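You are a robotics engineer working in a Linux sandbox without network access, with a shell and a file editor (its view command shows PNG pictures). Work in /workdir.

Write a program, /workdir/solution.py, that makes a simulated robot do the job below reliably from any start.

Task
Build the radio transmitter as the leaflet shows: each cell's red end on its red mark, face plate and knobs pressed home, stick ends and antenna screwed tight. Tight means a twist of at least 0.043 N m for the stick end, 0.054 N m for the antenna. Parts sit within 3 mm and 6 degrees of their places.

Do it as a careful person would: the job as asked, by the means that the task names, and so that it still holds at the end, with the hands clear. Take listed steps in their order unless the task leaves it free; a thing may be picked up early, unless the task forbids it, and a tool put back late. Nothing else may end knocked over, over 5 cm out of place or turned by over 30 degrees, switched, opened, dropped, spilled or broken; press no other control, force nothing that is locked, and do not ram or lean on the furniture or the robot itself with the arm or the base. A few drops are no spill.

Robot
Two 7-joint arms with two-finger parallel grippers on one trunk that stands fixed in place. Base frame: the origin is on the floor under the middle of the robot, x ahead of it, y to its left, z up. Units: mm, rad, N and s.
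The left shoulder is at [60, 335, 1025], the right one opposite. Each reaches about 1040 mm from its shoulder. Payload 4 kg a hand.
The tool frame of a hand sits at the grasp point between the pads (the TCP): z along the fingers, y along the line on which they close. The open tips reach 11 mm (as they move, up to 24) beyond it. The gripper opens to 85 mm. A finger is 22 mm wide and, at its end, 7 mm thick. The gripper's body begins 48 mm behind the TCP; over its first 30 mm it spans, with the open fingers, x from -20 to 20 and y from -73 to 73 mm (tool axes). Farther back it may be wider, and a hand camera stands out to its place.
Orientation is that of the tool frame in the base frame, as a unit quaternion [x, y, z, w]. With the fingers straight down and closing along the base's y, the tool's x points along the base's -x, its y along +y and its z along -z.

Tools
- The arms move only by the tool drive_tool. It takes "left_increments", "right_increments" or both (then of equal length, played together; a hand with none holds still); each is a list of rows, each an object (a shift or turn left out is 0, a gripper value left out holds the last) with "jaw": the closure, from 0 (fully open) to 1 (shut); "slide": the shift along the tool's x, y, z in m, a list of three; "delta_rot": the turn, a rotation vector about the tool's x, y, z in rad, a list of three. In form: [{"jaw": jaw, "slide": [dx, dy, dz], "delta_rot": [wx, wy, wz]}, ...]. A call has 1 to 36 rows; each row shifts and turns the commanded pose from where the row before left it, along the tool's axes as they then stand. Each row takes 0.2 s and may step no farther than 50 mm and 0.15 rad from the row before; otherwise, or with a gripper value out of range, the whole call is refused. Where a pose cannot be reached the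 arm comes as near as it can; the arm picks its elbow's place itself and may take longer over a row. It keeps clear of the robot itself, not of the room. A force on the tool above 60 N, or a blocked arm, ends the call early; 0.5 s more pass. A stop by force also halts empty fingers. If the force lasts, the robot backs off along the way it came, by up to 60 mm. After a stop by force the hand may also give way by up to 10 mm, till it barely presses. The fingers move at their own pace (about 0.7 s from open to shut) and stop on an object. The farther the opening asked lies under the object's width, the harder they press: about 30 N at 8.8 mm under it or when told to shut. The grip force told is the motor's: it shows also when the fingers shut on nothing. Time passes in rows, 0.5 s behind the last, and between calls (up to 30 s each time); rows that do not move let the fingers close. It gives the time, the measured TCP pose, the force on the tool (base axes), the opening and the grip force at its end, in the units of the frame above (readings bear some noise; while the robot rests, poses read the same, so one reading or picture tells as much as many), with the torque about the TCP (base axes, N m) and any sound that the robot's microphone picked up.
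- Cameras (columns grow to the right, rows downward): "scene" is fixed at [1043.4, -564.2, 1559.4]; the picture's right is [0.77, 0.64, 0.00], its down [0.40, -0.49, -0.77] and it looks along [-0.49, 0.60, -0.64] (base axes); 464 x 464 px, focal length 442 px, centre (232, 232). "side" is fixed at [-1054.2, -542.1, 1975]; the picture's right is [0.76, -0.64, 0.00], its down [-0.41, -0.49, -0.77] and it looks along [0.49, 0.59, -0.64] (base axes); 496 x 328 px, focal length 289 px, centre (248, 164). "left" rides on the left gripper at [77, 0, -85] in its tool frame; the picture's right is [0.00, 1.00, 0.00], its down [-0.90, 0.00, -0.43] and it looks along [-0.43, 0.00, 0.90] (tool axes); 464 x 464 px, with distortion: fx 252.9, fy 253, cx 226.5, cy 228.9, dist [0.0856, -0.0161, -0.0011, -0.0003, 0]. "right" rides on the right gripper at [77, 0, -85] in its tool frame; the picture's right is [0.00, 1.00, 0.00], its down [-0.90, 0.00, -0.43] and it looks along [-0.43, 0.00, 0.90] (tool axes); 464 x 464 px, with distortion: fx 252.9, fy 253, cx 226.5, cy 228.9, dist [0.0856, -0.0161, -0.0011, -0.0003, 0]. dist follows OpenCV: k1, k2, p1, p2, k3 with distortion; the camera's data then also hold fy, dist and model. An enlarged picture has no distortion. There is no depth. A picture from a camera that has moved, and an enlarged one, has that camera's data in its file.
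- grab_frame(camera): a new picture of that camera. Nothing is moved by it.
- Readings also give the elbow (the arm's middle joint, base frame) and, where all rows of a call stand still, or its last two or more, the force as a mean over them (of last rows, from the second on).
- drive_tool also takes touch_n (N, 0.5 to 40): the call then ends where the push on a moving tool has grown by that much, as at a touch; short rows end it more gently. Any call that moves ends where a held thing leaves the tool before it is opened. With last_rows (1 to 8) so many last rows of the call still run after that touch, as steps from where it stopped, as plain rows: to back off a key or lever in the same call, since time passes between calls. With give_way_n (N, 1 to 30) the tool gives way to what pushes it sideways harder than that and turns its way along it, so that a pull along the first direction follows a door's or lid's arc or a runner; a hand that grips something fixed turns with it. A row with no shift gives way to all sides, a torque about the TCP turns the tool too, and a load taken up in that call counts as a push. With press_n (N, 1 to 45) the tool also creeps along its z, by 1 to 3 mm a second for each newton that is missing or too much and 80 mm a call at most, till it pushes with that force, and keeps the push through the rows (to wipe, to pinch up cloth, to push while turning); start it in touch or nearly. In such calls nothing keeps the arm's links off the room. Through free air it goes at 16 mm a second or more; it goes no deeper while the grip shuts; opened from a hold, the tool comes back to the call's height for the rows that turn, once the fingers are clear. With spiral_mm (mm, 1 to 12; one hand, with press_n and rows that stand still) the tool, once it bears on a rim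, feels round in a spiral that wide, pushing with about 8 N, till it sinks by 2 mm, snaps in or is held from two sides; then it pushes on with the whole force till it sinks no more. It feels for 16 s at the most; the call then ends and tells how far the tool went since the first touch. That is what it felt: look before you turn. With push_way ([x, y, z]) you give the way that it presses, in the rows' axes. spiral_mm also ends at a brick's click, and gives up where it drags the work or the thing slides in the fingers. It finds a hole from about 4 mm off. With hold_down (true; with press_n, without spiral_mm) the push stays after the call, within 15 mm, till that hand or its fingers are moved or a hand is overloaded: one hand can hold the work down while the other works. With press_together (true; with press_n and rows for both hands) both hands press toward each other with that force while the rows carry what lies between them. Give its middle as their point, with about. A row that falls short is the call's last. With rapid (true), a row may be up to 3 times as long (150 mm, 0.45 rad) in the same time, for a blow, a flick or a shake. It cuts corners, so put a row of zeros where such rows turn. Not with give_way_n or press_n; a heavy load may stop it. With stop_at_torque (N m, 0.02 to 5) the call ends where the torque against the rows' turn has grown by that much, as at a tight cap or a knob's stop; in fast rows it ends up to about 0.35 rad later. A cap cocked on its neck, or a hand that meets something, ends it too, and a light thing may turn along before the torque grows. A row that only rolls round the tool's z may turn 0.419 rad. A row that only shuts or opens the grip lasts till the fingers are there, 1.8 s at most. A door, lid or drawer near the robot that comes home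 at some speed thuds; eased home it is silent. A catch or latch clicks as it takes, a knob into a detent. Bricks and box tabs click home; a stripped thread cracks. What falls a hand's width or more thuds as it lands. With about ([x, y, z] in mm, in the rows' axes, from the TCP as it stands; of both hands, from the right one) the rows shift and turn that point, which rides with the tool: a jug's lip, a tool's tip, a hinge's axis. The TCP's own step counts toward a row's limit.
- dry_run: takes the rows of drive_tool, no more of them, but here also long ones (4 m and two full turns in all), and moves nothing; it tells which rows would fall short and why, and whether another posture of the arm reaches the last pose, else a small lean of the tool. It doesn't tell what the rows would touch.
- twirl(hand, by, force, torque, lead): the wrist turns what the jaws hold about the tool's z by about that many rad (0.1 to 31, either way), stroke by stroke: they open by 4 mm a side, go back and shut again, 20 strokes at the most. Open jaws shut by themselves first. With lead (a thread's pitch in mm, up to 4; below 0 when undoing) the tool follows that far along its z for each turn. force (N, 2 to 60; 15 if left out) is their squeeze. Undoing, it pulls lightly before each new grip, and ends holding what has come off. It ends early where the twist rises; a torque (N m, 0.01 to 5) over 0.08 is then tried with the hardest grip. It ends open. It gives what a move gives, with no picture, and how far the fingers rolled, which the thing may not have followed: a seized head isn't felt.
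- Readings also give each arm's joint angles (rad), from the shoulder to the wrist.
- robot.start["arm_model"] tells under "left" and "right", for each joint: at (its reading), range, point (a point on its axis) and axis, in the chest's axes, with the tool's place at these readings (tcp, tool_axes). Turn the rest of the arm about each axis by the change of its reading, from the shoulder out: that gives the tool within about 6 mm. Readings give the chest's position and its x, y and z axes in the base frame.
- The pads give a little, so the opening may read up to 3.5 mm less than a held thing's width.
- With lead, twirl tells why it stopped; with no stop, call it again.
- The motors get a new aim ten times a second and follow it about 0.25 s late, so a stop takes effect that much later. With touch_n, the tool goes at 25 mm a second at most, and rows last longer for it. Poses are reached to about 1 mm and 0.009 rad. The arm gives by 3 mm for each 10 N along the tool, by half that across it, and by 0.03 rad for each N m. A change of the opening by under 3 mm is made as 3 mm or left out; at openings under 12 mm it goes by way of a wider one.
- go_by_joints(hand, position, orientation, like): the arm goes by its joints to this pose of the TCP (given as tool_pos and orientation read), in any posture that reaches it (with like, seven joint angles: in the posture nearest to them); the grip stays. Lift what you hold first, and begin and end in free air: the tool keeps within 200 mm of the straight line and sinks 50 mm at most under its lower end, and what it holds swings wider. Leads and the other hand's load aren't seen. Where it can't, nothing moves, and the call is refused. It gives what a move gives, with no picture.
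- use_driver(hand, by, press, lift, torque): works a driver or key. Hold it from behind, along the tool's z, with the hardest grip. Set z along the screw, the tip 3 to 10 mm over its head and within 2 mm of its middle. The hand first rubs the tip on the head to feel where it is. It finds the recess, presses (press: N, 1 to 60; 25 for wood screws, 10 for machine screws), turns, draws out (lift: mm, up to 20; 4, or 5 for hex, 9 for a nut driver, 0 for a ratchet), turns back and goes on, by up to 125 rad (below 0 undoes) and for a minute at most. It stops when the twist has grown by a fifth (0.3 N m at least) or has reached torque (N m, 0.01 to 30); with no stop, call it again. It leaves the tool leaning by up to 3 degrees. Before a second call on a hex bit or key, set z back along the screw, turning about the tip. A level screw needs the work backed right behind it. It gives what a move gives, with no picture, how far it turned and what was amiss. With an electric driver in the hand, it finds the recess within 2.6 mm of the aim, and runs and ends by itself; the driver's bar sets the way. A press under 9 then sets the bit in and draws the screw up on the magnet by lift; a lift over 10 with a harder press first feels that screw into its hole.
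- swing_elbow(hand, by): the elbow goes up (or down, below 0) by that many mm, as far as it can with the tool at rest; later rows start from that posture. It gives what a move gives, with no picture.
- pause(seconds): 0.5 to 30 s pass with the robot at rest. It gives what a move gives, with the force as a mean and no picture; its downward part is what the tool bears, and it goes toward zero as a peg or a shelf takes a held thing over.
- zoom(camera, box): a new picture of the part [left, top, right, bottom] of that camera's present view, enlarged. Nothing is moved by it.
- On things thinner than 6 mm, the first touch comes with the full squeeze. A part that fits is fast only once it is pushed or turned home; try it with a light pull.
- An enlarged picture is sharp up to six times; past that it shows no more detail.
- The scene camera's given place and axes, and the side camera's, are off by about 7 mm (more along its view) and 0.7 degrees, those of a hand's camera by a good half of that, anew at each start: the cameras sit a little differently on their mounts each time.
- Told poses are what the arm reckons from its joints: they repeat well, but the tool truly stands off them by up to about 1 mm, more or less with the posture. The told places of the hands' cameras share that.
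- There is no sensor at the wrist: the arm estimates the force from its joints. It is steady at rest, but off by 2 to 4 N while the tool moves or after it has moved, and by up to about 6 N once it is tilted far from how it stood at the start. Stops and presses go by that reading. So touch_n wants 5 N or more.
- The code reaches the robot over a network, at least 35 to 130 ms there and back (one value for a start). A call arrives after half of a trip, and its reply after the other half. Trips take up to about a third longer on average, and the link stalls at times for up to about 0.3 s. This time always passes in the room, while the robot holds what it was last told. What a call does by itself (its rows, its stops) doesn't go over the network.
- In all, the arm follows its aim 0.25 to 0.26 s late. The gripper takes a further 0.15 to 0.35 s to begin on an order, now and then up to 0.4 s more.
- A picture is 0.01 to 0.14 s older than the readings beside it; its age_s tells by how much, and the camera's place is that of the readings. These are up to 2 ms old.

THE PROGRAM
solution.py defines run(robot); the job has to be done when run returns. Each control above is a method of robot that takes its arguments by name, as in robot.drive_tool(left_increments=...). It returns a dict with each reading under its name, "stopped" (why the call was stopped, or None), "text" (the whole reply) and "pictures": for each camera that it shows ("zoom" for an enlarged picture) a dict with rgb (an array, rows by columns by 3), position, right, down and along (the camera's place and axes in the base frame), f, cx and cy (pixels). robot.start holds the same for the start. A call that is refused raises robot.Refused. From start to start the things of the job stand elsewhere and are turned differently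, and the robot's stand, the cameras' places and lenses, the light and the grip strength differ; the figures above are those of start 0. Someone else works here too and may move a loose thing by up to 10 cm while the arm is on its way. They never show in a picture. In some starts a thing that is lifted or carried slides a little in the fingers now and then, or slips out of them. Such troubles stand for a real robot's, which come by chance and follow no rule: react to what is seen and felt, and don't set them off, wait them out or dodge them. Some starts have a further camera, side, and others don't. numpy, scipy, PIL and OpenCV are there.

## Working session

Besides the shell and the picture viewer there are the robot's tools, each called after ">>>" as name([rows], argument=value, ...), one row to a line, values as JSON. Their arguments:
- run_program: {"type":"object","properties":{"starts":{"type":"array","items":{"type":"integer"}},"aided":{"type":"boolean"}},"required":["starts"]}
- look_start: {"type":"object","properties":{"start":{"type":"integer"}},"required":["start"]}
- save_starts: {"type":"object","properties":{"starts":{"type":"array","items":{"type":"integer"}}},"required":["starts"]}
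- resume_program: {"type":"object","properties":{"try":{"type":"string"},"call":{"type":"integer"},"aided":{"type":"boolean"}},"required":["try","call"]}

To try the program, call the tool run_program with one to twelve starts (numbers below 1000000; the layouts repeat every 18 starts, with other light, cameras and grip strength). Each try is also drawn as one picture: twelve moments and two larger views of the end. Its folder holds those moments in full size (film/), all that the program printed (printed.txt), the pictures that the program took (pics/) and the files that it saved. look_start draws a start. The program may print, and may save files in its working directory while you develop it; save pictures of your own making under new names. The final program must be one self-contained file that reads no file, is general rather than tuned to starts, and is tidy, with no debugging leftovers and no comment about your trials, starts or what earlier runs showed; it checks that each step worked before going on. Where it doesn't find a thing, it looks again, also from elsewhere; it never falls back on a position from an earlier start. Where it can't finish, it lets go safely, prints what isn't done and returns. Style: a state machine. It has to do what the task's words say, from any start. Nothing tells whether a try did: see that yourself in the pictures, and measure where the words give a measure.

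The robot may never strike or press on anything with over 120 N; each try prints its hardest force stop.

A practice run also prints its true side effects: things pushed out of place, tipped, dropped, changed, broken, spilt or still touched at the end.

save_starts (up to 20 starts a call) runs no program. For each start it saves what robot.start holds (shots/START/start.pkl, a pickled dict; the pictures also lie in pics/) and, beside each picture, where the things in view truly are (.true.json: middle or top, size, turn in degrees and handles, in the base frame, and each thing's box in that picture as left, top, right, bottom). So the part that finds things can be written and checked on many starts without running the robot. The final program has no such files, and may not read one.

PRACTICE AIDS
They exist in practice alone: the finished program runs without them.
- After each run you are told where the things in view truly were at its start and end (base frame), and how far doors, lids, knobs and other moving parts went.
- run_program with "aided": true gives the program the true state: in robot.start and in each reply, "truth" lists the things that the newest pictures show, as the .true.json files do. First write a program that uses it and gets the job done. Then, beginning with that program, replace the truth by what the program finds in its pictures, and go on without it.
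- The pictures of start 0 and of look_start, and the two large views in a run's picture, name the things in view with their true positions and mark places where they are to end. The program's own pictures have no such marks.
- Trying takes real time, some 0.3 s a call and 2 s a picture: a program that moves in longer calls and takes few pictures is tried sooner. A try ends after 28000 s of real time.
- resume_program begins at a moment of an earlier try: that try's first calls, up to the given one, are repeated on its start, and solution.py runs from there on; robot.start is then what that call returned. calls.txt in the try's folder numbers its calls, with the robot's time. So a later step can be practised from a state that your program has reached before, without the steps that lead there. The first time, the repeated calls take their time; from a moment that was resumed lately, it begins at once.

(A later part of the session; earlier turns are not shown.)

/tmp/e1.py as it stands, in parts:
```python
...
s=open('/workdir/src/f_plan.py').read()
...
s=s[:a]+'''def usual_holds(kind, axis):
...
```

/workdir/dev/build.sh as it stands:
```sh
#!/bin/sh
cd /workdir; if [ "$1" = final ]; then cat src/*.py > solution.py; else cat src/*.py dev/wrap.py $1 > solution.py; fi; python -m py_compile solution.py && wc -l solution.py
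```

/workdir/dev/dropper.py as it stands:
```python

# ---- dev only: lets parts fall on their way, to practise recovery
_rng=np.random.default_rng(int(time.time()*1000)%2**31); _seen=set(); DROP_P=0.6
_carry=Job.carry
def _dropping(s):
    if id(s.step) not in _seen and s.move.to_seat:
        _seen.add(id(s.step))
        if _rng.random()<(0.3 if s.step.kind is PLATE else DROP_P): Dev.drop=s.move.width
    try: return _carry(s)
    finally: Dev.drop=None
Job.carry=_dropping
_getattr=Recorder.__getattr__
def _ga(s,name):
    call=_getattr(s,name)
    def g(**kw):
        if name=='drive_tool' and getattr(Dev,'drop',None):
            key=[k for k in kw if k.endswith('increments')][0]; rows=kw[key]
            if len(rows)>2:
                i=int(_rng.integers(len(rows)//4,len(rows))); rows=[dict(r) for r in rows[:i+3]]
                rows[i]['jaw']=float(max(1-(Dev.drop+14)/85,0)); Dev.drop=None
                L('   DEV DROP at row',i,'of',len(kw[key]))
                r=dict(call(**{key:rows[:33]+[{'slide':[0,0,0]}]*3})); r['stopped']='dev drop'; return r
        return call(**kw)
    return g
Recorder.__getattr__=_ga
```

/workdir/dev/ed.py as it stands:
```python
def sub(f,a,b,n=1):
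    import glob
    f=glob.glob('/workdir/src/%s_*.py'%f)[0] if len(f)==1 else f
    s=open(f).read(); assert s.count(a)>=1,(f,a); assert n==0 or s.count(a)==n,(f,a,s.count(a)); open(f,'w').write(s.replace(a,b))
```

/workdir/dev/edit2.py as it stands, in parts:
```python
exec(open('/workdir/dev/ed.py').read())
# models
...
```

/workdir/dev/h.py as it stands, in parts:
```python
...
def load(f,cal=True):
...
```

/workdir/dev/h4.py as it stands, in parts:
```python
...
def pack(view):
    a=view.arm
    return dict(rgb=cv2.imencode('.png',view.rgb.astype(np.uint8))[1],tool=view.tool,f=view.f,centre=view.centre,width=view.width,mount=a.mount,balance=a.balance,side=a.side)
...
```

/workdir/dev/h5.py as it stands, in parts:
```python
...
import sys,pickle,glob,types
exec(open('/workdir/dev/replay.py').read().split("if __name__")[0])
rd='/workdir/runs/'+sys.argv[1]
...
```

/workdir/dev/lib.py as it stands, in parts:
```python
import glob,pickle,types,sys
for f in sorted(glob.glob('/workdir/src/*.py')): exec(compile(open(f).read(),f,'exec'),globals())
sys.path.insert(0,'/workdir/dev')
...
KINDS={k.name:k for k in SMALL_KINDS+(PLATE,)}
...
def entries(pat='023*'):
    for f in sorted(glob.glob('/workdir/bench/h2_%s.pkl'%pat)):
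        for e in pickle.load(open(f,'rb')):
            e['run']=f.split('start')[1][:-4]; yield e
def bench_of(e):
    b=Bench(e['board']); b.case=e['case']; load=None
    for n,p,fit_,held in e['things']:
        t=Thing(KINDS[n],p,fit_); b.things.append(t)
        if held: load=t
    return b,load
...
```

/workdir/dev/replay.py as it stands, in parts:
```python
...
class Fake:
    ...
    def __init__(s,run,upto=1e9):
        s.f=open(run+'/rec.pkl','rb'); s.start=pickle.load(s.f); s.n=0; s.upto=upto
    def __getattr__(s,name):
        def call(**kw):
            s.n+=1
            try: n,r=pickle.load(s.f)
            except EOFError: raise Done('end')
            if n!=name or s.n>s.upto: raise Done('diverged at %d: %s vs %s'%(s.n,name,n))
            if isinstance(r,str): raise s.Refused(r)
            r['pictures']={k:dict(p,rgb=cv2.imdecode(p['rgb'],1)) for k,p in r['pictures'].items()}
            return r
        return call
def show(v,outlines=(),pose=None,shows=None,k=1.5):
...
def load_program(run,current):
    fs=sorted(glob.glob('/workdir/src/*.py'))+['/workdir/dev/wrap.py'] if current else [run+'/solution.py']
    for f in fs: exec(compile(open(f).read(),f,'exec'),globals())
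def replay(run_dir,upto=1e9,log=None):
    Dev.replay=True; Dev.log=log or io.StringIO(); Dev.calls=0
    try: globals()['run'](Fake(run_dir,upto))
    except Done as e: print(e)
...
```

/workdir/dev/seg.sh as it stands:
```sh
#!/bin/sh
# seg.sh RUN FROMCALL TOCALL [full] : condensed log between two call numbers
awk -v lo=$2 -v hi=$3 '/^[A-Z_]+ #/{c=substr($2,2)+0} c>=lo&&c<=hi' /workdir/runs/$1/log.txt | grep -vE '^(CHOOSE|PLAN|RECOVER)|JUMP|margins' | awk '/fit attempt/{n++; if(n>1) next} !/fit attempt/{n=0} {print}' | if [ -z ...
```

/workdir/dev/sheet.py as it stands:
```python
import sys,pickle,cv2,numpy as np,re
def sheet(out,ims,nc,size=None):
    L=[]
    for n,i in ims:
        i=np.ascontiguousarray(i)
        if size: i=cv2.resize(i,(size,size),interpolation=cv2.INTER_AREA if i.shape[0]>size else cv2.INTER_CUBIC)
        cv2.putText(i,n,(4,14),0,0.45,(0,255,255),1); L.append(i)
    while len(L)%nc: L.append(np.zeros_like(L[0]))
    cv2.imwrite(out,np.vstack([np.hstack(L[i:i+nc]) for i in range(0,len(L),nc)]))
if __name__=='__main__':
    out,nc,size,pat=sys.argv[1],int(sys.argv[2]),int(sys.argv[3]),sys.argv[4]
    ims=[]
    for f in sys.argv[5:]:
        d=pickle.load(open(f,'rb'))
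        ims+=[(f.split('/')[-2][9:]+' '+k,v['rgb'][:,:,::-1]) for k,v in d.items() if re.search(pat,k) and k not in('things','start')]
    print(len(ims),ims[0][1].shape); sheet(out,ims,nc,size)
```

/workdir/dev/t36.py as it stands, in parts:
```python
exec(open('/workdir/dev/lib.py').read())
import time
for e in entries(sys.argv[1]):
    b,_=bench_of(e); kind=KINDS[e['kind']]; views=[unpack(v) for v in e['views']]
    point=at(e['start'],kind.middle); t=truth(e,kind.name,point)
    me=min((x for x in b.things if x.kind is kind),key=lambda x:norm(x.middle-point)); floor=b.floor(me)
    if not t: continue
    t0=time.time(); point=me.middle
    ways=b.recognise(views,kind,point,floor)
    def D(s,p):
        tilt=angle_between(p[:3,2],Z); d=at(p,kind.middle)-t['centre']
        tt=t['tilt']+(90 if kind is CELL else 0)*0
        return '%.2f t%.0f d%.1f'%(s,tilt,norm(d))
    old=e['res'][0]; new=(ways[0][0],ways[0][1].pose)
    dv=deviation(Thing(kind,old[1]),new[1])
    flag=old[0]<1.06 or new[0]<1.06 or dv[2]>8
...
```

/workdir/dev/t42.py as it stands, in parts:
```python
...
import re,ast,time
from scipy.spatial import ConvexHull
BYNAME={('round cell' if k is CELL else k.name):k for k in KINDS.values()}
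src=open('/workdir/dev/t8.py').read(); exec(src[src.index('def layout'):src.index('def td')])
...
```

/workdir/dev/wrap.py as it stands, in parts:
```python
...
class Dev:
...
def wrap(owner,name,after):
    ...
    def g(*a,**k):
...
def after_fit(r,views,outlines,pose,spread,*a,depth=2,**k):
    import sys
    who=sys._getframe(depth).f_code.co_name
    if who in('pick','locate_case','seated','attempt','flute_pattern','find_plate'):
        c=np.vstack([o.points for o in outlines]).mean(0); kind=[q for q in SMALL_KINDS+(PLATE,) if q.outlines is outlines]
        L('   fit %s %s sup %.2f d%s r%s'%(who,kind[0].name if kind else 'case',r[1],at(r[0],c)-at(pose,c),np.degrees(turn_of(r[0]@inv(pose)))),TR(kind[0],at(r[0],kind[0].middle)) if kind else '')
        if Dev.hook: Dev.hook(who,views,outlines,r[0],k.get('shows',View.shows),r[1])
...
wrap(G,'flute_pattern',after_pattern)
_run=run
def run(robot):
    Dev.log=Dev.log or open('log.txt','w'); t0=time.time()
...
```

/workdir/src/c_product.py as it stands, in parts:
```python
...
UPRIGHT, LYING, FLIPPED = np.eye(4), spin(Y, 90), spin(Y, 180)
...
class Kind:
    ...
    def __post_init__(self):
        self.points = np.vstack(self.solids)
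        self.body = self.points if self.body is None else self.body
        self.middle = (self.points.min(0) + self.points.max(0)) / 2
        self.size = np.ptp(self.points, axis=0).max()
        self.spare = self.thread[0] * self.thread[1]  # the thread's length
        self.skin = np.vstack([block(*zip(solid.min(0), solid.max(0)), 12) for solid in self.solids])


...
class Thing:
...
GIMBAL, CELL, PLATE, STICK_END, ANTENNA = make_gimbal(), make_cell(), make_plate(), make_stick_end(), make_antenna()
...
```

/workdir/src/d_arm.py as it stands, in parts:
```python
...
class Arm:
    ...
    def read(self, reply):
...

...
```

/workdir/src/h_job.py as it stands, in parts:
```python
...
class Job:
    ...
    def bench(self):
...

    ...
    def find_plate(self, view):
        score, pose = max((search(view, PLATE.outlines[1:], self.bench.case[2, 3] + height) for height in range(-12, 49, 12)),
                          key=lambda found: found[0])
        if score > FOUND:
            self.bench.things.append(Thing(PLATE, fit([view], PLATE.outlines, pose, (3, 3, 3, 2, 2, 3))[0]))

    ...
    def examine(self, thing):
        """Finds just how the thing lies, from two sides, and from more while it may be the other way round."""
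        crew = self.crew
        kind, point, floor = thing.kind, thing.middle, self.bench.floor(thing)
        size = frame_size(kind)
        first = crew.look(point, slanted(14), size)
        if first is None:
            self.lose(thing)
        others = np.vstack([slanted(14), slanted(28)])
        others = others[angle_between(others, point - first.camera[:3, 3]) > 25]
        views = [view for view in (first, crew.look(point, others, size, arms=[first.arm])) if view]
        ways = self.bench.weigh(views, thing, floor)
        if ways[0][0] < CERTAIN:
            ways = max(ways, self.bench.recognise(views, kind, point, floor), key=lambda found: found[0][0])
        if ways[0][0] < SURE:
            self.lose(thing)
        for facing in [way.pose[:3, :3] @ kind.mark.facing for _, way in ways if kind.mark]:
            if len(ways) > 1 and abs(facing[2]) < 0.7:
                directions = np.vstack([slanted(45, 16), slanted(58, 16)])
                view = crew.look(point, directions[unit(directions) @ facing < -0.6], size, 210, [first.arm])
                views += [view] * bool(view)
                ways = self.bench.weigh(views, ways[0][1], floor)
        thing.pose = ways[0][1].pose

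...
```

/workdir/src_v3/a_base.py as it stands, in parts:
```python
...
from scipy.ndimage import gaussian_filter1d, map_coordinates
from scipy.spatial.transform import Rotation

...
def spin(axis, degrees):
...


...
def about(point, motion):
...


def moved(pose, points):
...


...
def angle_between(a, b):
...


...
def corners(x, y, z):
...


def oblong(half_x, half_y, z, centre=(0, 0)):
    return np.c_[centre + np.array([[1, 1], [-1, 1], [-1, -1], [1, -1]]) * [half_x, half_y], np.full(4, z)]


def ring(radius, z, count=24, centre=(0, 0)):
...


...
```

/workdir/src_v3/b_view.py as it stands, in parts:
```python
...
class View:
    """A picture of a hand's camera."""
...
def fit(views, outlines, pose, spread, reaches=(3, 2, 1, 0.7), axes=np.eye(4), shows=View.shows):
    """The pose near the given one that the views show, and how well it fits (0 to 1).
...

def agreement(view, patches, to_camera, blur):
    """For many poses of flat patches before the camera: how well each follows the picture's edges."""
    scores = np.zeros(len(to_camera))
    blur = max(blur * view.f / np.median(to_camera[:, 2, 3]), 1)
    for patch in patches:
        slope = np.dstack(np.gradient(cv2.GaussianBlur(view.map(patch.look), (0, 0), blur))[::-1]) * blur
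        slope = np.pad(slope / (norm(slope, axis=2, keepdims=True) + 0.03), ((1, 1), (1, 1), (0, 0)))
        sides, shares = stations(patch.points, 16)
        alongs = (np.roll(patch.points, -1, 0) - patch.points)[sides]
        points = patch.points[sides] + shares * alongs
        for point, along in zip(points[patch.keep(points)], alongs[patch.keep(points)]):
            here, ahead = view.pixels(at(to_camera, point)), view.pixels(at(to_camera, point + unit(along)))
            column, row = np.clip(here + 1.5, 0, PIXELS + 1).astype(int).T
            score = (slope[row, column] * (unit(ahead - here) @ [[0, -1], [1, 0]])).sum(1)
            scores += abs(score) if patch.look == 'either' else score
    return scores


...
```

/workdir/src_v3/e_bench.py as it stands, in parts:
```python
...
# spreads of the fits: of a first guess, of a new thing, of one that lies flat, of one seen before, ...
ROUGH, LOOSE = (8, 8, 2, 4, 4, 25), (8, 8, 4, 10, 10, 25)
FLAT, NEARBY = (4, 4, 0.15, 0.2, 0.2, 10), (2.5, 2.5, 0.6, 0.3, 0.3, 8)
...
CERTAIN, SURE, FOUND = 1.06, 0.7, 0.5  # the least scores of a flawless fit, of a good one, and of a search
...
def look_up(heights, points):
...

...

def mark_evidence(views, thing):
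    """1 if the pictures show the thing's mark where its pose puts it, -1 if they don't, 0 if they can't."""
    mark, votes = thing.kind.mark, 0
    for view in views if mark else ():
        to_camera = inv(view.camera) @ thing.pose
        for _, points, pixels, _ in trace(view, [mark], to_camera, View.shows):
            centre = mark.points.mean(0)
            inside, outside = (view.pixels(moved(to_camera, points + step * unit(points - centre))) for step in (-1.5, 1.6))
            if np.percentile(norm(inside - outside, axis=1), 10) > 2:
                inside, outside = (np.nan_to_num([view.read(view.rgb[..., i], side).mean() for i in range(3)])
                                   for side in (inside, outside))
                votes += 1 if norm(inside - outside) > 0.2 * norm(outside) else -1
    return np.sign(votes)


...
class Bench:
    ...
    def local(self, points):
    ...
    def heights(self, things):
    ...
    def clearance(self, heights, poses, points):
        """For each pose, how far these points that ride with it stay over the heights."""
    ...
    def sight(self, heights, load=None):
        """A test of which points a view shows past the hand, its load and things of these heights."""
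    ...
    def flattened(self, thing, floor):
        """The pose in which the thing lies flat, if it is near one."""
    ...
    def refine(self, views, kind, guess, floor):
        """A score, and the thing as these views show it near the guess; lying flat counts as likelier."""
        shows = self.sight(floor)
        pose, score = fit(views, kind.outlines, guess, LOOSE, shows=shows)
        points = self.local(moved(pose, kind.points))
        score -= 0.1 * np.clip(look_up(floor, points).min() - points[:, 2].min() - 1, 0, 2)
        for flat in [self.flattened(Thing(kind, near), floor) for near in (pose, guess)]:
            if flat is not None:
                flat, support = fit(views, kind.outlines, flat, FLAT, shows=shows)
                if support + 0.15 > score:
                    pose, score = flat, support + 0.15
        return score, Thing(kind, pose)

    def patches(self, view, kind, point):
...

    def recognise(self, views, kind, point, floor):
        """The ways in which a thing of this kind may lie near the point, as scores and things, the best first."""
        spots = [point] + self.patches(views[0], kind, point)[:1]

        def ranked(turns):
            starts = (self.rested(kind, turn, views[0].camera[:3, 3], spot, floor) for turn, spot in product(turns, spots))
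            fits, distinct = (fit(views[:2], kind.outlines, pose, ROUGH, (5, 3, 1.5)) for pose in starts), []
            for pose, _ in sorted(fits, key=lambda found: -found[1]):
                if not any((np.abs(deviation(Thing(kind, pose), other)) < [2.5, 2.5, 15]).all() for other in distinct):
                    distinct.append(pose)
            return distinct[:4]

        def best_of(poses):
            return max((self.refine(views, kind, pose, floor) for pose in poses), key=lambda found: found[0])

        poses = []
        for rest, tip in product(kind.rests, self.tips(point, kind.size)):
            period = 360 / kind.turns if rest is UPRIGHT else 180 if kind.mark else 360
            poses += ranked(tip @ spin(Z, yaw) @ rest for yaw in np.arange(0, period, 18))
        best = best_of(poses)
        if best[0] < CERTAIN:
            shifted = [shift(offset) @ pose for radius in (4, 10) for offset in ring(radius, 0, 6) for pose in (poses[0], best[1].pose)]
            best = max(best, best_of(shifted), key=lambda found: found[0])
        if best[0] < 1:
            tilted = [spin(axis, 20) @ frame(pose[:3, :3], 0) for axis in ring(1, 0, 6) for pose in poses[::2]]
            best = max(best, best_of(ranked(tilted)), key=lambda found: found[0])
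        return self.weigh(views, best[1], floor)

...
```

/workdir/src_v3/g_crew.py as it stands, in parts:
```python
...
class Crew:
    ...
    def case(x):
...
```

```bash
cd /workdir; python - <<'E'
exec(open('/workdir/dev/ed.py').read())
f='/workdir/dev/replay.py'
sub(f,"s.n=0; s.upto=upto","s.n=0; s.upto=upto\n        s.drops={int(n)+1 for n in re.findall(r'CARRY #(\\d+).*\\n +DEV DROP',open(run+'/log.txt').read())}")
sub(f,"            return r\n","            if s.n in s.drops: r['stopped']='dev drop'\n            return r\n")
sub(f,"exec(compile(open(f).read(),f,'exec')","exec(compile(open(f).read().split('# ---- dev only: lets')[0],f,'exec')")
E
python dev/replay.py 026_start90 'ways' 167 170
```

```text
carry: the right arm dev drop
recover: the cell is not where it was
diverged at 171: zoom vs zoom
1
```

View /workdir/v/a.png

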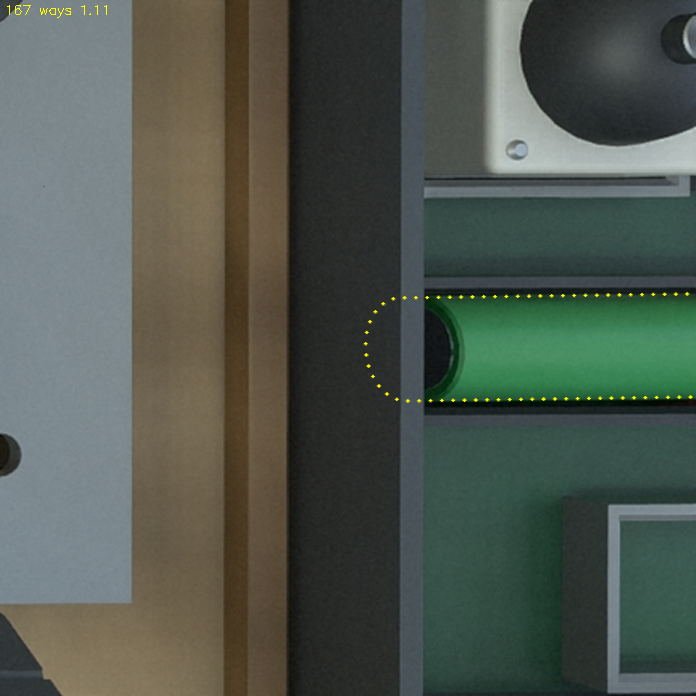

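```bash
cd /workdir; python dev/replay.py 026_start90 'ways' 168 176
```

```text
carry: the right arm dev drop
recover: the cell is not where it was
plan: there is no way to take hold of the cell
plan: there is no way to take hold of the cell
diverged at 177: zoom vs zoom
4
```

View /workdir/v/a.png

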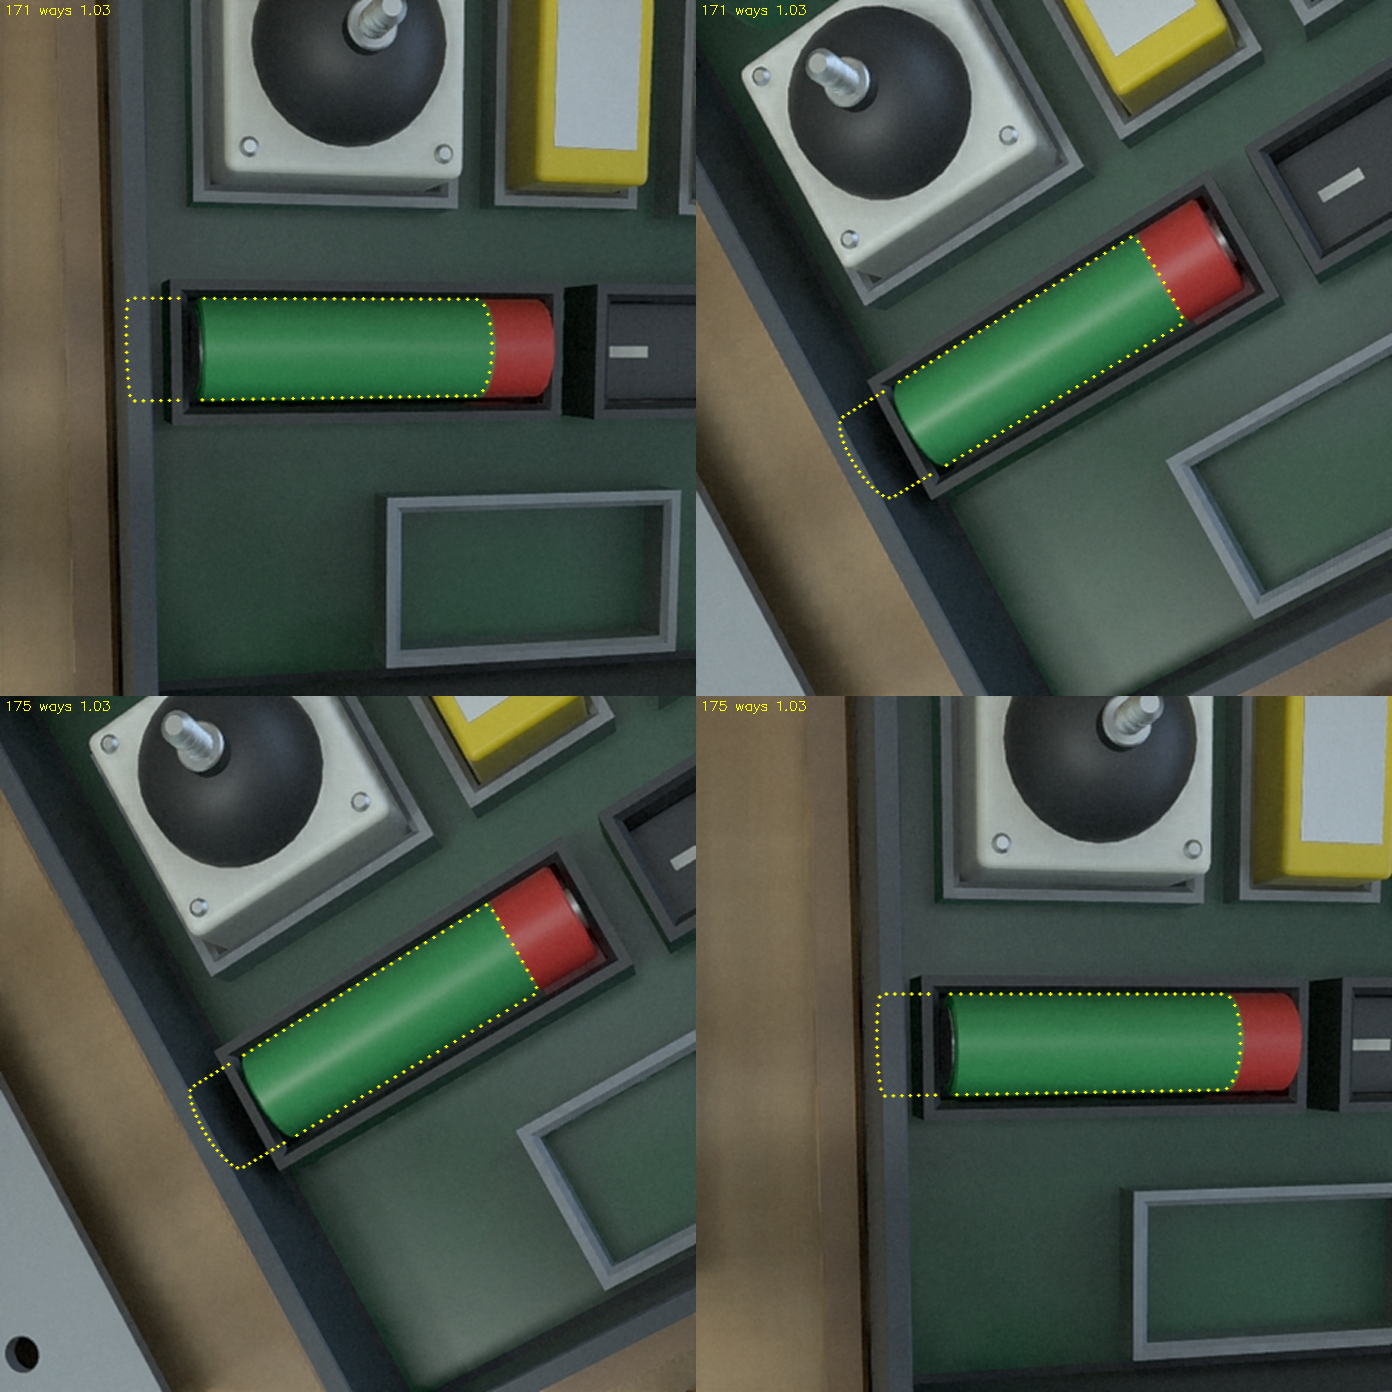

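```bash
cd /workdir; grep -n "CARRY.*face plate" runs/026_start94/log.txt; W=200 dev/seg.sh 026_start94 470 800 | grep -E "plate|SETBACK" | cut -c1-200 | head -70
```

```text
611:CARRY #488 t824 face plate
820:CARRY #663 t1030 face plate
REVIEW #474 t803 face plate
INSPECT #476 t805 face plate
 ways face plate 2 1.00 [709.9 249.8 774.5] y0.1 t0.1 TRUE d[-0.1 -0.2 0.5] y-90 t0
 ways face plate 2 1.00 [709.9 249.8 774.5] y0.1 t0.1 TRUE d[-0.1 -0.2 0.5] y-90 t0
 move face plate left w14 gap5.0 c0.3 seat=True lean 13>13 take[709.7 249.8 797.1] put[683.5 45.8 817.7]
PICK #480 t810 face plate
 fit pick face plate sup 1.00 d[-0.2 -0.4 0.1] r[0.1 -0.1 -0. ] TRUE d[-0.3 -0.5 0.6] y-90 t0
CARRY #488 t824 face plate
 SETBACK the left arm dev drop
 SETBACK the face plate is not where it was
SURVEY #490 t828 face plate
 fit find_plate face plate sup 0.46 d[-1. 1.2 3.5] r[0.4 -3.3 0.2] TRUE d[-0. -0.8 5. ] y-89 t22
INSPECT #505 t842 face plate
 ways face plate 2 0.34 [694.5 137.5 801.9] y1.2 t4.8 TRUE d[0.5 -0.5 5.9] y-89 t22
 ways face plate 2 0.34 [699.5 147.7 762.4] y-107.0 t0.0 TRUE d[5.5 9.7 -33.6] y-89 t22
 SETBACK the face plate is not where it was
SURVEY #509 t848 face plate
 fit find_plate face plate sup 0.49 d[-0.1 1.2 -2.9] r[-1.1 2. -0.3] TRUE d[0.1 -5. -11.3] y-89 t22
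INSPECT #524 t864 face plate
 ways face plate 2 0.37 [694.4 134. 787.7] y-0.6 t6.8 TRUE d[0.4 -4. -8.3] y-89 t22
 ways face plate 2 0.30 [694. 131.3 772.2] y0.2 t1.2 TRUE d[-0. -6.7 -23.8] y-89 t22
 SETBACK the face plate is not where it was
SURVEY #528 t870 face plate
 fit find_plate face plate sup 0.48 d[0. 1.6 -1.3] r[-3.1 2.5 -0.3] TRUE d[0.3 -4.2 -9.6] y-89 t22
INSPECT #542 t883 face plate
 ways face plate 2 0.37 [694.4 134.6 788. ] y-0.7 t8.6 TRUE d[0.4 -3.4 -8. ] y-89 t22
 ways face plate 2 0.40 [699.5 135.2 774.4] y-89.5 t0.1 TRUE d[5.5 -2.8 -21.6] y-89 t22
 SETBACK the face plate is not where it was
SURVEY #546 t889 face plate
 fit find_plate face plate sup 0.43 d[-0.4 -0.6 -2.2] r[-1.9 -0.4 -0.6] TRUE d[0.5 -2.3 0.4] y-89 t22
INSPECT #560 t904 face plate
 ways face plate 2 0.32 [695.3 136.4 797.4] y0.1 t4.2 TRUE d[1.3 -1.6 1.4] y-89 t22
 ways face plate 2 -0.02 [699.3 140. 764.5] y-88.7 t3.1 TRUE d[5.3 2. -31.5] y-89 t22
 SETBACK the face plate is not where it was
SURVEY #564 t909 face plate
 fit find_plate face plate sup 0.43 d[-1.1 -0.8 -2.5] r[-2. -0.5 -0.5] TRUE d[0.4 -2.3 0.1] y-89 t22
INSPECT #579 t925 face plate
 ways face plate 2 0.33 [695.3 136.3 798. ] y0.2 t3.9 TRUE d[1.3 -1.7 2. ] y-89 t22
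 ways face plate 2 0.35 [703.8 139.3 762.4] y-88.2 t0.0 TRUE d[9.8 1.3 -33.6] y-89 t22
 SETBACK the face plate is not where it was
SURVEY #583 t931 face plate
 fit find_plate face plate sup 0.43 d[-0.3 2.5 6.2] r[-0.6 -0.4 0. ] TRUE d[0.9 -0.3 8.9] y-89 t22
INSPECT #597 t945 face plate
 ways face plate 2 0.34 [694.4 137.6 803.2] y1.3 t5.1 TRUE d[0.4 -0.4 7.2] y-89 t22
 ways face plate 2 0.31 [699.8 151.4 762.4] y-92.4 t0.0 TRUE d[5.8 13.4 -33.6] y-89 t22
 SETBACK the face plate is not where it was
SURVEY #601 t951 face plate
 fit find_plate face plate sup 0.48 d[-0. 1.3 -1. ] r[-2.8 2.5 -0.3] TRUE d[0.3 -3.9 -9.2] y-89 t22
INSPECT #615 t967 face plate
 ways face plate 2 0.37 [694.8 134.9 788.7] y-0.7 t8.9 TRUE d[0.8 -3.1 -7.3] y-89 t22
 ways face plate 2 0.29 [694.1 131.5 773.3] y0.3 t1.9 TRUE d[0.1 -6.5 -22.7] y-89 t22
 SETBACK the face plate is not where it was
SURVEY #619 t973 face plate
 fit find_plate face plate sup 0.46 d[0.4 0.8 -1.1] r[-1.6 1.7 -0.1] TRUE d[0.1 -4.3 -9.6] y-89 t22
INSPECT #633 t987 face plate
 ways face plate 2 0.38 [694.4 134.6 788.2] y-0.8 t8.3 TRUE d[0.4 -3.4 -7.8] y-89 t22
 ways face plate 2 0.39 [700.2 135.5 774.2] y-89.7 t0.3 TRUE d[6.2 -2.5 -21.8] y-89 t22
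 SETBACK the face plate is not where it was
SURVEY #637 t993 face plate
 fit find_plate face plate sup 0.42 d[-0.4 -0.2 -1.4] r[-1.7 0.9 -1.4] TRUE d[-0.3 -6.1 -10.3] y-89 t22
INSPECT #651 t1008 face plate
 ways face plate 2 0.37 [694.4 133.2 787.7] y-0.8 t7.7 TRUE d[0.4 -4.8 -8.3] y-89 t22
 ways face plate 2 0.95 [694.4 138.1 796.3] y1.2 t22.4 TRUE d[0.4 0.1 0.3] y-89 t22
 move face plate left w14 gap5.0 c2.5 seat=True lean 26>13 take[693.5 146.7 817.2] put[683.6 45.9 817.4]
PICK #655 t1014 face plate
 fit pick face plate sup 0.98 d[-0.1 0.1 0.2] r[-0. -0. 0.] TRUE d[0.3 0.2 0.5] y-89 t22
CARRY #663 t1030 face plate
 fit attempt face plate sup 0.94 d[-0.7 0.1 -0.1] r[0.1 0. 0.2] TRUE d[-0.4 -0.2 -0. ] y-90 t0
INSERT #666 t1032 face plate
CHECK #676 t1045 face plate
```

```bash
cd /workdir; ls bench | tr '\n' ' ' | cut -c1-1500; echo; cat dev/h4.py dev/t39.py; (for r in 026_start90 026_start91 025_start82 025_start88; do python dev/h3.py $r | tail -1; done > /tmp/a1.txt 2>&1 & for r in 026_start93 026_start94 025_start76 025_start85; do python dev/h3.py $r | tail -1; done > /tmp/a2.txt 2>&1; wait); cat /tmp/a1.txt /tmp/a2.txt
```

```text
020_start0.pkl 022_start1.pkl 022_start10.pkl 022_start11.pkl 022_start12.pkl 022_start2.pkl 022_start3.pkl 022_start4.pkl 022_start5.pkl 022_start6.pkl 022_start7.pkl 022_start8.pkl 022_start9.pkl drops.pkl h2_023_start41.pkl h2_023_start42.pkl h2_023_start43.pkl h2_023_start44.pkl h2_023_start45.pkl h2_023_start46.pkl h2_023_start47.pkl h2_023_start48.pkl h2_023_start49.pkl h2_023_start51.pkl h2_023_start52.pkl h2_023_start53.pkl h2_i023_start41.pkl h2_i023_start42.pkl h2_i023_start43.pkl h2_i023_start44.pkl h2_i023_start45.pkl h2_i023_start46.pkl h2_i023_start47.pkl h2_i023_start48.pkl h2_i023_start49.pkl h2_i023_start51.pkl h2_i023_start52.pkl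 h2_i023_start53.pkl h2_i024_start54.pkl h2_i024_start55.pkl h2_i024_start56.pkl h2_i024_start57.pkl h2_i024_start58.pkl h2_i024_start61.pkl h2_i024_start62.pkl h2_i024_start65.pkl h2_i024_start66.pkl h2_i024_start68.pkl h2_i024_start69.pkl h2_i024_start71.pkl h2_l024_start54.pkl h2_l024_start55.pkl h2_l024_start56.pkl h2_l024_start57.pkl h2_l024_start58.pkl h2_l024_start61.pkl h2_l024_start62.pkl h2_l024_start65.pkl h2_l024_start66.pkl h2_l024_start68.pkl h2_l024_start69.pkl h2_l024_start71.pkl p_025_start77_195.pkl p_025_start82_296.pkl 

# harvest the inspect views (last weigh of each inspect) and the pick views
import sys,pickle,glob,types
exec(open('/workdir/dev/replay.py').read().split("if __name__")[0])
rd='/workdir/runs/'+sys.argv[1]
load_program(rd,False)
out=[]
def pack(view):
    a=view.arm
    return dict(rgb=cv2.imencode('.png',view.rgb.astype(np.uint8))[1],tool=view.tool,f=view.f,centre=view.centre,width=view.width,mount=a.mount,balance=a.balance,side=a.side)
_w=Bench.recognise
def recognise(s,views,kind,point,floor):
    r=_w(s,views,kind,point,floor)
    if len(views)==1:
        out.append(dict(who='lead',views=[pack(v) for v in views],kind=kind.name,point=point.copy(),res=[(a,t.pose.copy()) for a,t in r],case=s.case.copy(),board=s.board.copy(),things=[(t.kind.name,t.pose.copy(),t.fitted,False) for t in s.things],truth=Dev.truth,call=Dev.calls))
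    return r
Bench.recognise=recognise
try: replay(rd)
except SystemError: pass
pickle.dump(out,open('/workdir/bench/h2_l%s.pkl'%sys.argv[1],'wb')); print(sys.argv[1],len(out))
exec(open('/workdir/dev/lib.py').read())
import time
only=sys.argv[2] if len(sys.argv)>2 else ''
T=0
for e in entries(sys.argv[1]):
    if only not in e['kind']: continue
    b,_=bench_of(e); kind=KINDS[e['kind']]; views=[unpack(v) for v in e['views']]
    floor=b.floor(); t0=time.time()
    ways=b.recognise(views,kind,e['point'],floor); T+=time.time()-t0
    def D(s,p):
        t=truth(e,kind.name,at(p,kind.middle)); d=norm(at(p,kind.middle)-t['centre']) if t else 999
        sh=views[0].shows(moved(inv(views[0].camera)@p,kind.skin)).mean()
        return s*sh>0.7,d,'%.2f*%.2f t%.0f/%s d%.1f'%(s,sh,angle_between(p[:3,2],Z),t and t['tilt'],d)
    o=D(*e['res'][0]); n=D(ways[0][0],ways[0][1].pose)
    if only or o[0]!=n[0] or (n[0] and n[1]>3) or (o[0] and o[1]>3): print(e['run'],e['call'],kind.name,'| old',o[2],'| new',n[2],flush=True)
print('time',T)
Still running in the background as job /tmp/bash_jobs.1000/807494e71186 (pid 10425).
```

```bash
cd /workdir; cat /tmp/a1.txt /tmp/a2.txt; cat > /tmp/e2.py <<'E'
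exec(open('/workdir/dev/ed.py').read())
sub('a',"from scipy.spatial.transform","from scipy.spatial import ConvexHull\nfrom scipy.spatial.transform")
sub('a',"def oblong(",'''def filling(solid, inset):
    """Points, about 3 mm apart, that lie at least so deep inside a convex solid."""
    faces = ConvexHull(solid).equations
    points = corners(*(np.linspace(low + inset, high - inset, int((high - low) / 3) + 1)
                       for low, high in zip(solid.min(0), solid.max(0))))
    return points[(points @ faces[:, :3].T + faces[:, 3]).max(1) < 0.1 - inset]


def oblong(''')
sub('c',"        self.skin = ","        self.core = np.vstack([filling(solid, 2) for solid in self.solids])\n        self.skin = ")
sub('e','''        shows = self.sight(floor)
        pose, score = fit(views, kind.outlines, guess, LOOSE, shows=shows)
        points = self.local(moved(pose, kind.points))
        score -= 0.1 * np.clip(look_up(floor, points).min() - points[:, 2].min() - 1, 0, 2)
        for flat in [self.flattened(Thing(kind, near), floor) for near in (pose, guess)]:
            if flat is not None:
                flat, support = fit(views, kind.outlines, flat, FLAT, shows=shows)
                if support + 0.15 > score:
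                    pose, score = flat, support + 0.15
        return score, Thing(kind, pose)
''','''        shows, walls = self.sight(floor), self.heights([])

        def rated(start, spread, bonus):
            pose, support = fit(views, kind.outlines, start, spread, shows=shows)
            points = self.local(moved(pose, kind.points))
            sunk = max(look_up(floor, points).min() - points[:, 2].min() - 1, -self.clearance(walls, pose, kind.core))
            return support + bonus - 0.1 * np.clip(sunk, 0, 2), Thing(kind, pose)

        free = rated(guess, LOOSE, 0)
        flats = [self.flattened(thing, floor) for thing in (free[1], Thing(kind, guess))]
        return max([free] + [rated(flat, FLAT, 0.15) for flat in flats if flat is not None], key=score_of)
''')
sub('b',"def agreement(","def score_of(found):\n    return found[0]\n\n\ndef agreement(")
import re,glob
for f in glob.glob('/workdir/src/*.py'):
    s=open(f).read(); open(f,'w').write(s.replace("key=lambda found: found[0])","key=score_of)"))
sub('h','''                          key=score_of)
        if score > FOUND:
            self.bench.things.append(Thing(PLATE, fit([view], PLATE.outlines, pose, (3, 3, 3, 2, 2, 3))[0]))
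''','''                          key=score_of)
        if score > FOUND:
            tilts = [UPRIGHT] + [spin(axis, degrees) for axis in ring(1, 0, 8) for degrees in (11, 22)]
            fits = (fit([view], PLATE.outlines, pose @ tilt, ASKEW, (6, 4, 3, 2, 1)) for tilt in tilts)
            self.bench.things.append(Thing(PLATE, max(fits, key=lambda found: found[1])[0]))
''')
sub('e',"ROUGH, LOOSE = (8, 8, 2, 4, 4, 25), (8, 8, 4, 10, 10, 25)","ROUGH, LOOSE, ASKEW = (8, 8, 2, 4, 4, 25), (8, 8, 4, 10, 10, 25), (6, 6, 10, 6, 6, 3)")
f='/workdir/dev/wrap.py'
sub(f,"_run=run\n",'''def pack(view):
    a=view.arm
    return dict(rgb=cv2.imencode('.png',view.rgb.astype(np.uint8))[1],tool=view.tool,f=view.f,centre=view.centre,width=view.width,mount=a.mount,balance=a.balance,side=a.side)
def keep(who,s,views,load=None,**k):
    if Dev.replay: return
    with open('harvest.pkl','ab') as f: pickle.dump(dict(who=who,views=[pack(v) for v in views],case=s.case.copy(),board=s.board.copy(),things=[(t.kind.name,t.pose.copy(),t.fitted,t is load) for t in s.things],truth=Dev.truth,call=Dev.calls,**k),f)
wrap(Bench,'weigh',lambda r,s,views,thing,floor:len(views)>1 and keep('inspect',s,views,kind=thing.kind.name,start=thing.pose.copy(),res=[(a,t.pose.copy()) for a,t in r]))
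wrap(Bench,'recognise',lambda r,s,views,kind,point,floor:len(views)==1 and keep('lead',s,views,kind=kind.name,point=point.copy(),res=[(a,t.pose.copy()) for a,t in r]))
wrap(Job,'find_plate',lambda r,s,view:keep('plate',s.bench,[view]))
_pm=possible_moves
def possible_moves(arms,bench,thing,seat,failures):
    keep('plan',bench,[],thing,seat=seat,failures=failures); return _pm(arms,bench,thing,seat,failures)
_run=run
''')
sub(f,"'flute_pattern','find_plate')","'flute_pattern')")
sub('/workdir/dev/lib.py',"def bench_of",'''def harvest(pat,who):
    for f in sorted(glob.glob('/workdir/runs/%s/harvest.pkl'%pat)):
        out={}
        with open(f,'rb') as g:
            while True:
                try: e=pickle.load(g)
                except EOFError: break
                e['run']=f.split('/')[-2]
                if e['who']==who: out[e['call'] if who=='inspect' else len(out)]=e
        yield from out.values()
def bench_of''')
E
python /tmp/e2.py; cat > /tmp/c.py <<'E'
exec(open('/workdir/dev/lib.py').read())
import time
print({k.name:len(k.core) for k in KINDS.values()})
# plate views from the record of start 94
f=open('/workdir/runs/026_start94/rec.pkl','rb'); start=pickle.load(f); R=types.SimpleNamespace(start=start); arms={s:Arm(R,s) for s in('left','right')}
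E=[e for e in entries('i026_start94')]
for e in E:
    for v in e['views']: arms[v['side']].mount=v['mount']; arms[v['side']].balance=v['balance']
b,_=bench_of([e for e in E if e['kind']=='face plate'][1]); n=0; prev=None
while n<660:
    name,r=pickle.load(f); n+=1
    if name=='zoom' and (n>488 or n<70):
        p=r['pictures']['zoom']
        if p['f']<260:
            p=dict(p,rgb=cv2.imdecode(p['rgb'],1)); arm=min(arms.values(),key=lambda a:norm(np.array(r[a.side+'_tool_pos'])-p['position'])); arm.read(r)
            J=Job.__new__(Job); J.crew=types.SimpleNamespace(bench=b); b.things=[t for t in b.things if t.kind is not PLATE]; t0=time.time(); v=View(arm,p); J.find_plate(v)
            for t in b.things:
                if t.kind is PLATE: print(n,t.middle,angle_between(t.pose[:3,2],Z),'%.2f'%fit([v],PLATE.outlines,t.pose,NEARBY)[1],'%.1fs'%(time.time()-t0))
E
python /tmp/c.py
```

```text
026_start90 10
026_start91 33
025_start82 13
025_start88 21
026_start93 29
026_start94 36
025_start76 17
025_start85 29
{'stick gimbal': 2022, 'antenna': 323, 'cell': 352, 'display module': 1458, 'radio module': 896, 'menu knob': 294, 'stick end': 130, 'trim knob': 96, 'face plate': 7224}
```

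```bash
cd /workdir; sed -i "s/if p\['f'\]<260:/if p['f']<330:/" /tmp/c.py; python /tmp/c.py | cut -c1-100 | tail -40
```

```text
{'stick gimbal': 2022, 'antenna': 323, 'cell': 352, 'display module': 1458, 'radio module': 896, 'meTraceback (most recent call last):
  File "/tmp/c.py", line 15, in <module>
    p=dict(p,rgb=cv2.imdecode(p['rgb'],1)); arm=min(arms.values(),key=lambda a:norm(np.array(r[a.side+'_tool_pos'])-p['position'])); arm.read(r)
                                                ~~~^^^^^^^^^^^^^^^^^^^^^^^^^^^^^^^^^^^^^^^^^^^^^^^^^^^^^^^^^^^^^^^^^^^^^^^^^^^^^^^^
  File "/tmp/c.py", line 15, in <lambda>
    p=dict(p,rgb=cv2.imdecode(p['rgb'],1)); arm=min(arms.values(),key=lambda a:norm(np.array(r[a.side+'_tool_pos'])-p['position'])); arm.read(r)
                                                                                             ~^^^^^^^^^^^^^^^^^^^^
KeyError: 'left_tool_pos'
```

```bash
cd /workdir; (timeout 560 python dev/t36.py 'i026_start9[01]' > /tmp/a1.txt 2>&1 & timeout 560 python dev/t36.py 'i026_start93' > /tmp/a2.txt 2>&1; wait); cat /tmp/a1.txt /tmp/a2.txt
```

```text
90 171 cell 2 true t 24 [664.  34. 771.] | old 1.03 t90 d13.4 | new 0.92 t90 d1.2 diff 180 3s
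90 175 cell 2 true t 24 [664.  34. 771.] | old 1.03 t90 d12.9 | new 0.92 t90 d1.1 diff 179 3s
90 179 cell 2 true t 24 [664.  34. 771.] | old 0.99 t90 d12.9 | new 0.88 t90 d1.1 diff 180 3s
90 183 cell 2 true t 24 [664.  34. 771.] | old 1.03 t90 d12.9 | new 0.88 t90 d1.1 diff 180 3s
90 187 cell 2 true t 24 [664.  34. 771.] | old 1.03 t90 d12.8 | new 0.88 t90 d1.0 diff 180 2s
90 191 cell 2 true t 24 [664.  34. 771.] | old 0.99 t90 d12.8 | new 0.91 t93 d2.5 diff 177 2s
91 156 radio module 2 true t 90 [650. -92. 763.] | old 1.15 t90 d0.7 | new 1.15 t90 d0.7 diff 180 1s
91 298 cell 2 true t 46 [620. -31. 793.] | old 0.97 t89 d2.0 | new 0.97 t89 d2.0 diff 0 2s
91 377 display module 2 true t 0 [ 701. -149.  765.] | old 0.99 t0 d1.1 | new 0.99 t0 d1.1 diff 0 3s
91 436 face plate 2 true t 0 [710. 250. 774.] | old 1.00 t0 d0.6 | new 1.00 t0 d0.6 diff 0 2s
93 85 stick gimbal 2 true t 14 [835.   2. 773.] | old 0.96 t14 d0.9 | new 0.96 t14 d0.9 diff 0 5s
93 164 stick end 2 true t 87 [573. -95. 759.] | old 1.05 t87 d0.5 | new 1.05 t87 d0.5 diff 0 2s
93 240 display module 2 true t 0 [ 706. -130.  765.] | old 0.99 t0 d0.5 | new 0.99 t0 d0.5 diff 0 4s
93 277 display module 2 true t 0 [561. 172. 765.] | old 0.94 t0 d0.6 | new 0.94 t0 d0.6 diff 0 5s
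93 304 face plate 2 true t 0 [710. 250. 774.] | old 1.00 t0 d1.3 | new 1.00 t0 d1.3 diff 0 3s
```

```bash
cd /workdir; sed -i 's/0.1 \* np.clip(sunk, 0, 2)/0.1 * np.clip(sunk, 0, 3)/' src/e_bench.py; python - <<'E'
s=open('/tmp/c.py').read()
s=s.replace("n+=1\n","n+=1\n    if isinstance(r,dict) and 'left_tool_pos' in r: last=r\n").replace("np.array(r[a.side","np.array(last[a.side").replace("arm.read(r)","arm.read(last)").replace("<330","<262")
open('/tmp/c.py','w').write(s)
E
python /tmp/c.py 2>&1 | cut -c1-100 | tail -40;  sed -i "s/<262/<330/" /tmp/c.py;  timeout 400 python /tmp/c.py 2>&1 | cut -c1-100 | tail -40
```

```text
{'stick gimbal': 2022, 'antenna': 323, 'cell': 352, 'display module': 1458, 'radio module': 896, 'me
{'stick gimbal': 2022, 'antenna': 323, 'cell': 352, 'display module': 1458, 'radio module': 896, 'me
9 [709.86 249.24 773.48] 0.8166883741339721 1.00 2.1s
36 [710.26 249.94 774.08] 0.4992468190723574 1.00 1.6s
42 [709.73 249.92 773.92] 0.11364925989965975 0.98 2.2s
45 [709.79 249.58 773.63] 0.6220825101878149 1.00 1.7s
492 [694.26 137.31 795.89] 22.323261137752787 0.95 1.5s
499 [695.03 135.74 789.98] 14.867499592745222 0.60 1.5s
511 [694.35 137.33 795.95] 22.495268364226945 0.95 1.1s
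518 [694.15 137.95 795.79] 22.492450117572762 0.94 1.1s
530 [694.42 137.37 795.66] 22.445621738340034 0.96 1.2s
548 [694.45 137.23 796.02] 22.359539264495087 0.97 1.1s
554 [694.7  135.62 791.12] 14.86973633446815 0.58 1.1s
566 [694.42 137.35 796.  ] 22.390449614272587 0.96 1.1s
573 [694.23 138.1  795.28] 21.724325919009903 0.94 1.2s
585 [694.3  137.65 795.93] 22.251143410957326 0.94 1.2s
591 [694.41 137.87 795.82] 22.587206482452117 0.94 1.4s
603 [694.48 137.61 795.91] 22.466609122602915 0.97 1.1s
609 [694.74 135.84 790.  ] 14.792831617211734 0.63 1.2s
621 [694.89 135.16 792.86] 14.863213222584385 0.66 1.2s
627 [694.83 136.09 790.18] 14.895831678616778 0.62 1.3s
639 [694.43 137.8  795.91] 22.37739672340931 0.97 1.0s
645 [694.85 135.89 790.07] 14.891600781558488 0.63 1.0s
```

```bash
cd /workdir; cat > /tmp/e3.py <<'E'
exec(open('/workdir/dev/ed.py').read())
sub('h','''            tilts = [UPRIGHT] + [spin(axis, degrees) for axis in ring(1, 0, 8) for degrees in (11, 22)]
            fits = (fit([view], PLATE.outlines, pose @ tilt, ASKEW, (6, 4, 3, 2, 1)) for tilt in tilts)
            self.bench.things.append(Thing(PLATE, max(fits, key=lambda found: found[1])[0]))
''','''            for degrees in (18, 8):
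                starts = [pose] + tilts(Thing(PLATE, pose), degrees)
                pose, _ = max((fit([view], PLATE.outlines, start, ASKEW, (6, 4, 3, 2, 1)) for start in starts),
                              key=lambda found: found[1])
            self.bench.things.append(Thing(PLATE, pose))
''')
sub('e',"def mark_evidence",'''def tilts(thing, degrees):
    """The thing's pose, tilted by so much to all sides."""
    return [about(thing.middle, spin(axis, degrees)) @ thing.pose for axis in ring(1, 0, 8)]


def mark_evidence''')
sub('e',"def recognise(self, views, kind, point, floor):","def recognise(self, views, kind, point, floor, hints=()):")
sub('e',"best = best_of(poses)\n","best = best_of([*poses, *hints])\n")
sub('e',"            best = max(best, best_of(ranked(tilted)), key=score_of)\n","            best = max(best, best_of(ranked(tilted)), key=score_of)\n            best = max(best, best_of(tilts(best[1], 10)), key=score_of)\n")
sub('h',"ways = max(ways, self.bench.recognise(views, kind, point, floor), key=lambda found: found[0][0])","ways = self.bench.recognise(views, kind, point, floor, [ways[0][1].pose])")
sub('/workdir/dev/wrap.py',"lambda r,s,views,kind,point,floor:len","lambda r,s,views,kind,point,floor,*a:len")
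E
python /tmp/e3.py; timeout 400 python /tmp/c.py 2>&1 | cut -c1-100 | tail -40; dev/build.sh dev/dropper.py
```

```text
{'stick gimbal': 2022, 'antenna': 323, 'cell': 352, 'display module': 1458, 'radio module': 896, 'me
9 [709.86 249.24 773.47] 0.8210917570089143 1.00 1.1s
36 [710.26 249.94 774.08] 0.5011646349703743 1.00 1.0s
42 [709.73 249.92 773.92] 0.11349637056899943 0.98 1.2s
45 [709.79 249.58 773.62] 0.6257385886096578 1.00 1.3s
492 [694.26 137.31 795.87] 22.375454073746557 0.95 1.4s
499 [694.28 137.69 796.22] 22.692312938230128 0.94 1.2s
511 [694.35 137.35 795.97] 22.489225542492154 0.95 1.2s
518 [694.14 137.95 795.81] 22.60157115243433 0.94 1.3s
530 [694.42 137.38 795.67] 22.445604785347726 0.96 1.6s
548 [694.48 137.25 796.04] 22.430472365329663 0.96 1.1s
554 [694.14 137.66 796.29] 22.616638782742704 0.95 1.2s
566 [694.41 137.34 795.99] 22.390880518036106 0.96 1.3s
573 [694.14 138.26 795.91] 22.684584141727303 0.95 1.3s
585 [694.29 137.65 795.91] 22.360462807934336 0.94 1.3s
591 [694.39 137.87 795.9 ] 22.606692774128796 0.94 1.3s
603 [694.46 137.62 795.91] 22.487883968162038 0.97 1.2s
609 [693.99 137.78 796.22] 22.61500119711935 0.94 1.2s
621 [694.31 137.27 795.89] 22.471505222765916 0.97 1.3s
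627 [694.16 138.01 796.03] 22.60748955242066 0.94 1.1s
639 [694.42 137.8  795.92] 22.37859671377473 0.97 1.2s
645 [694.19 137.83 795.84] 22.62167361224948 0.94 1.3s
2036 solution.py
```

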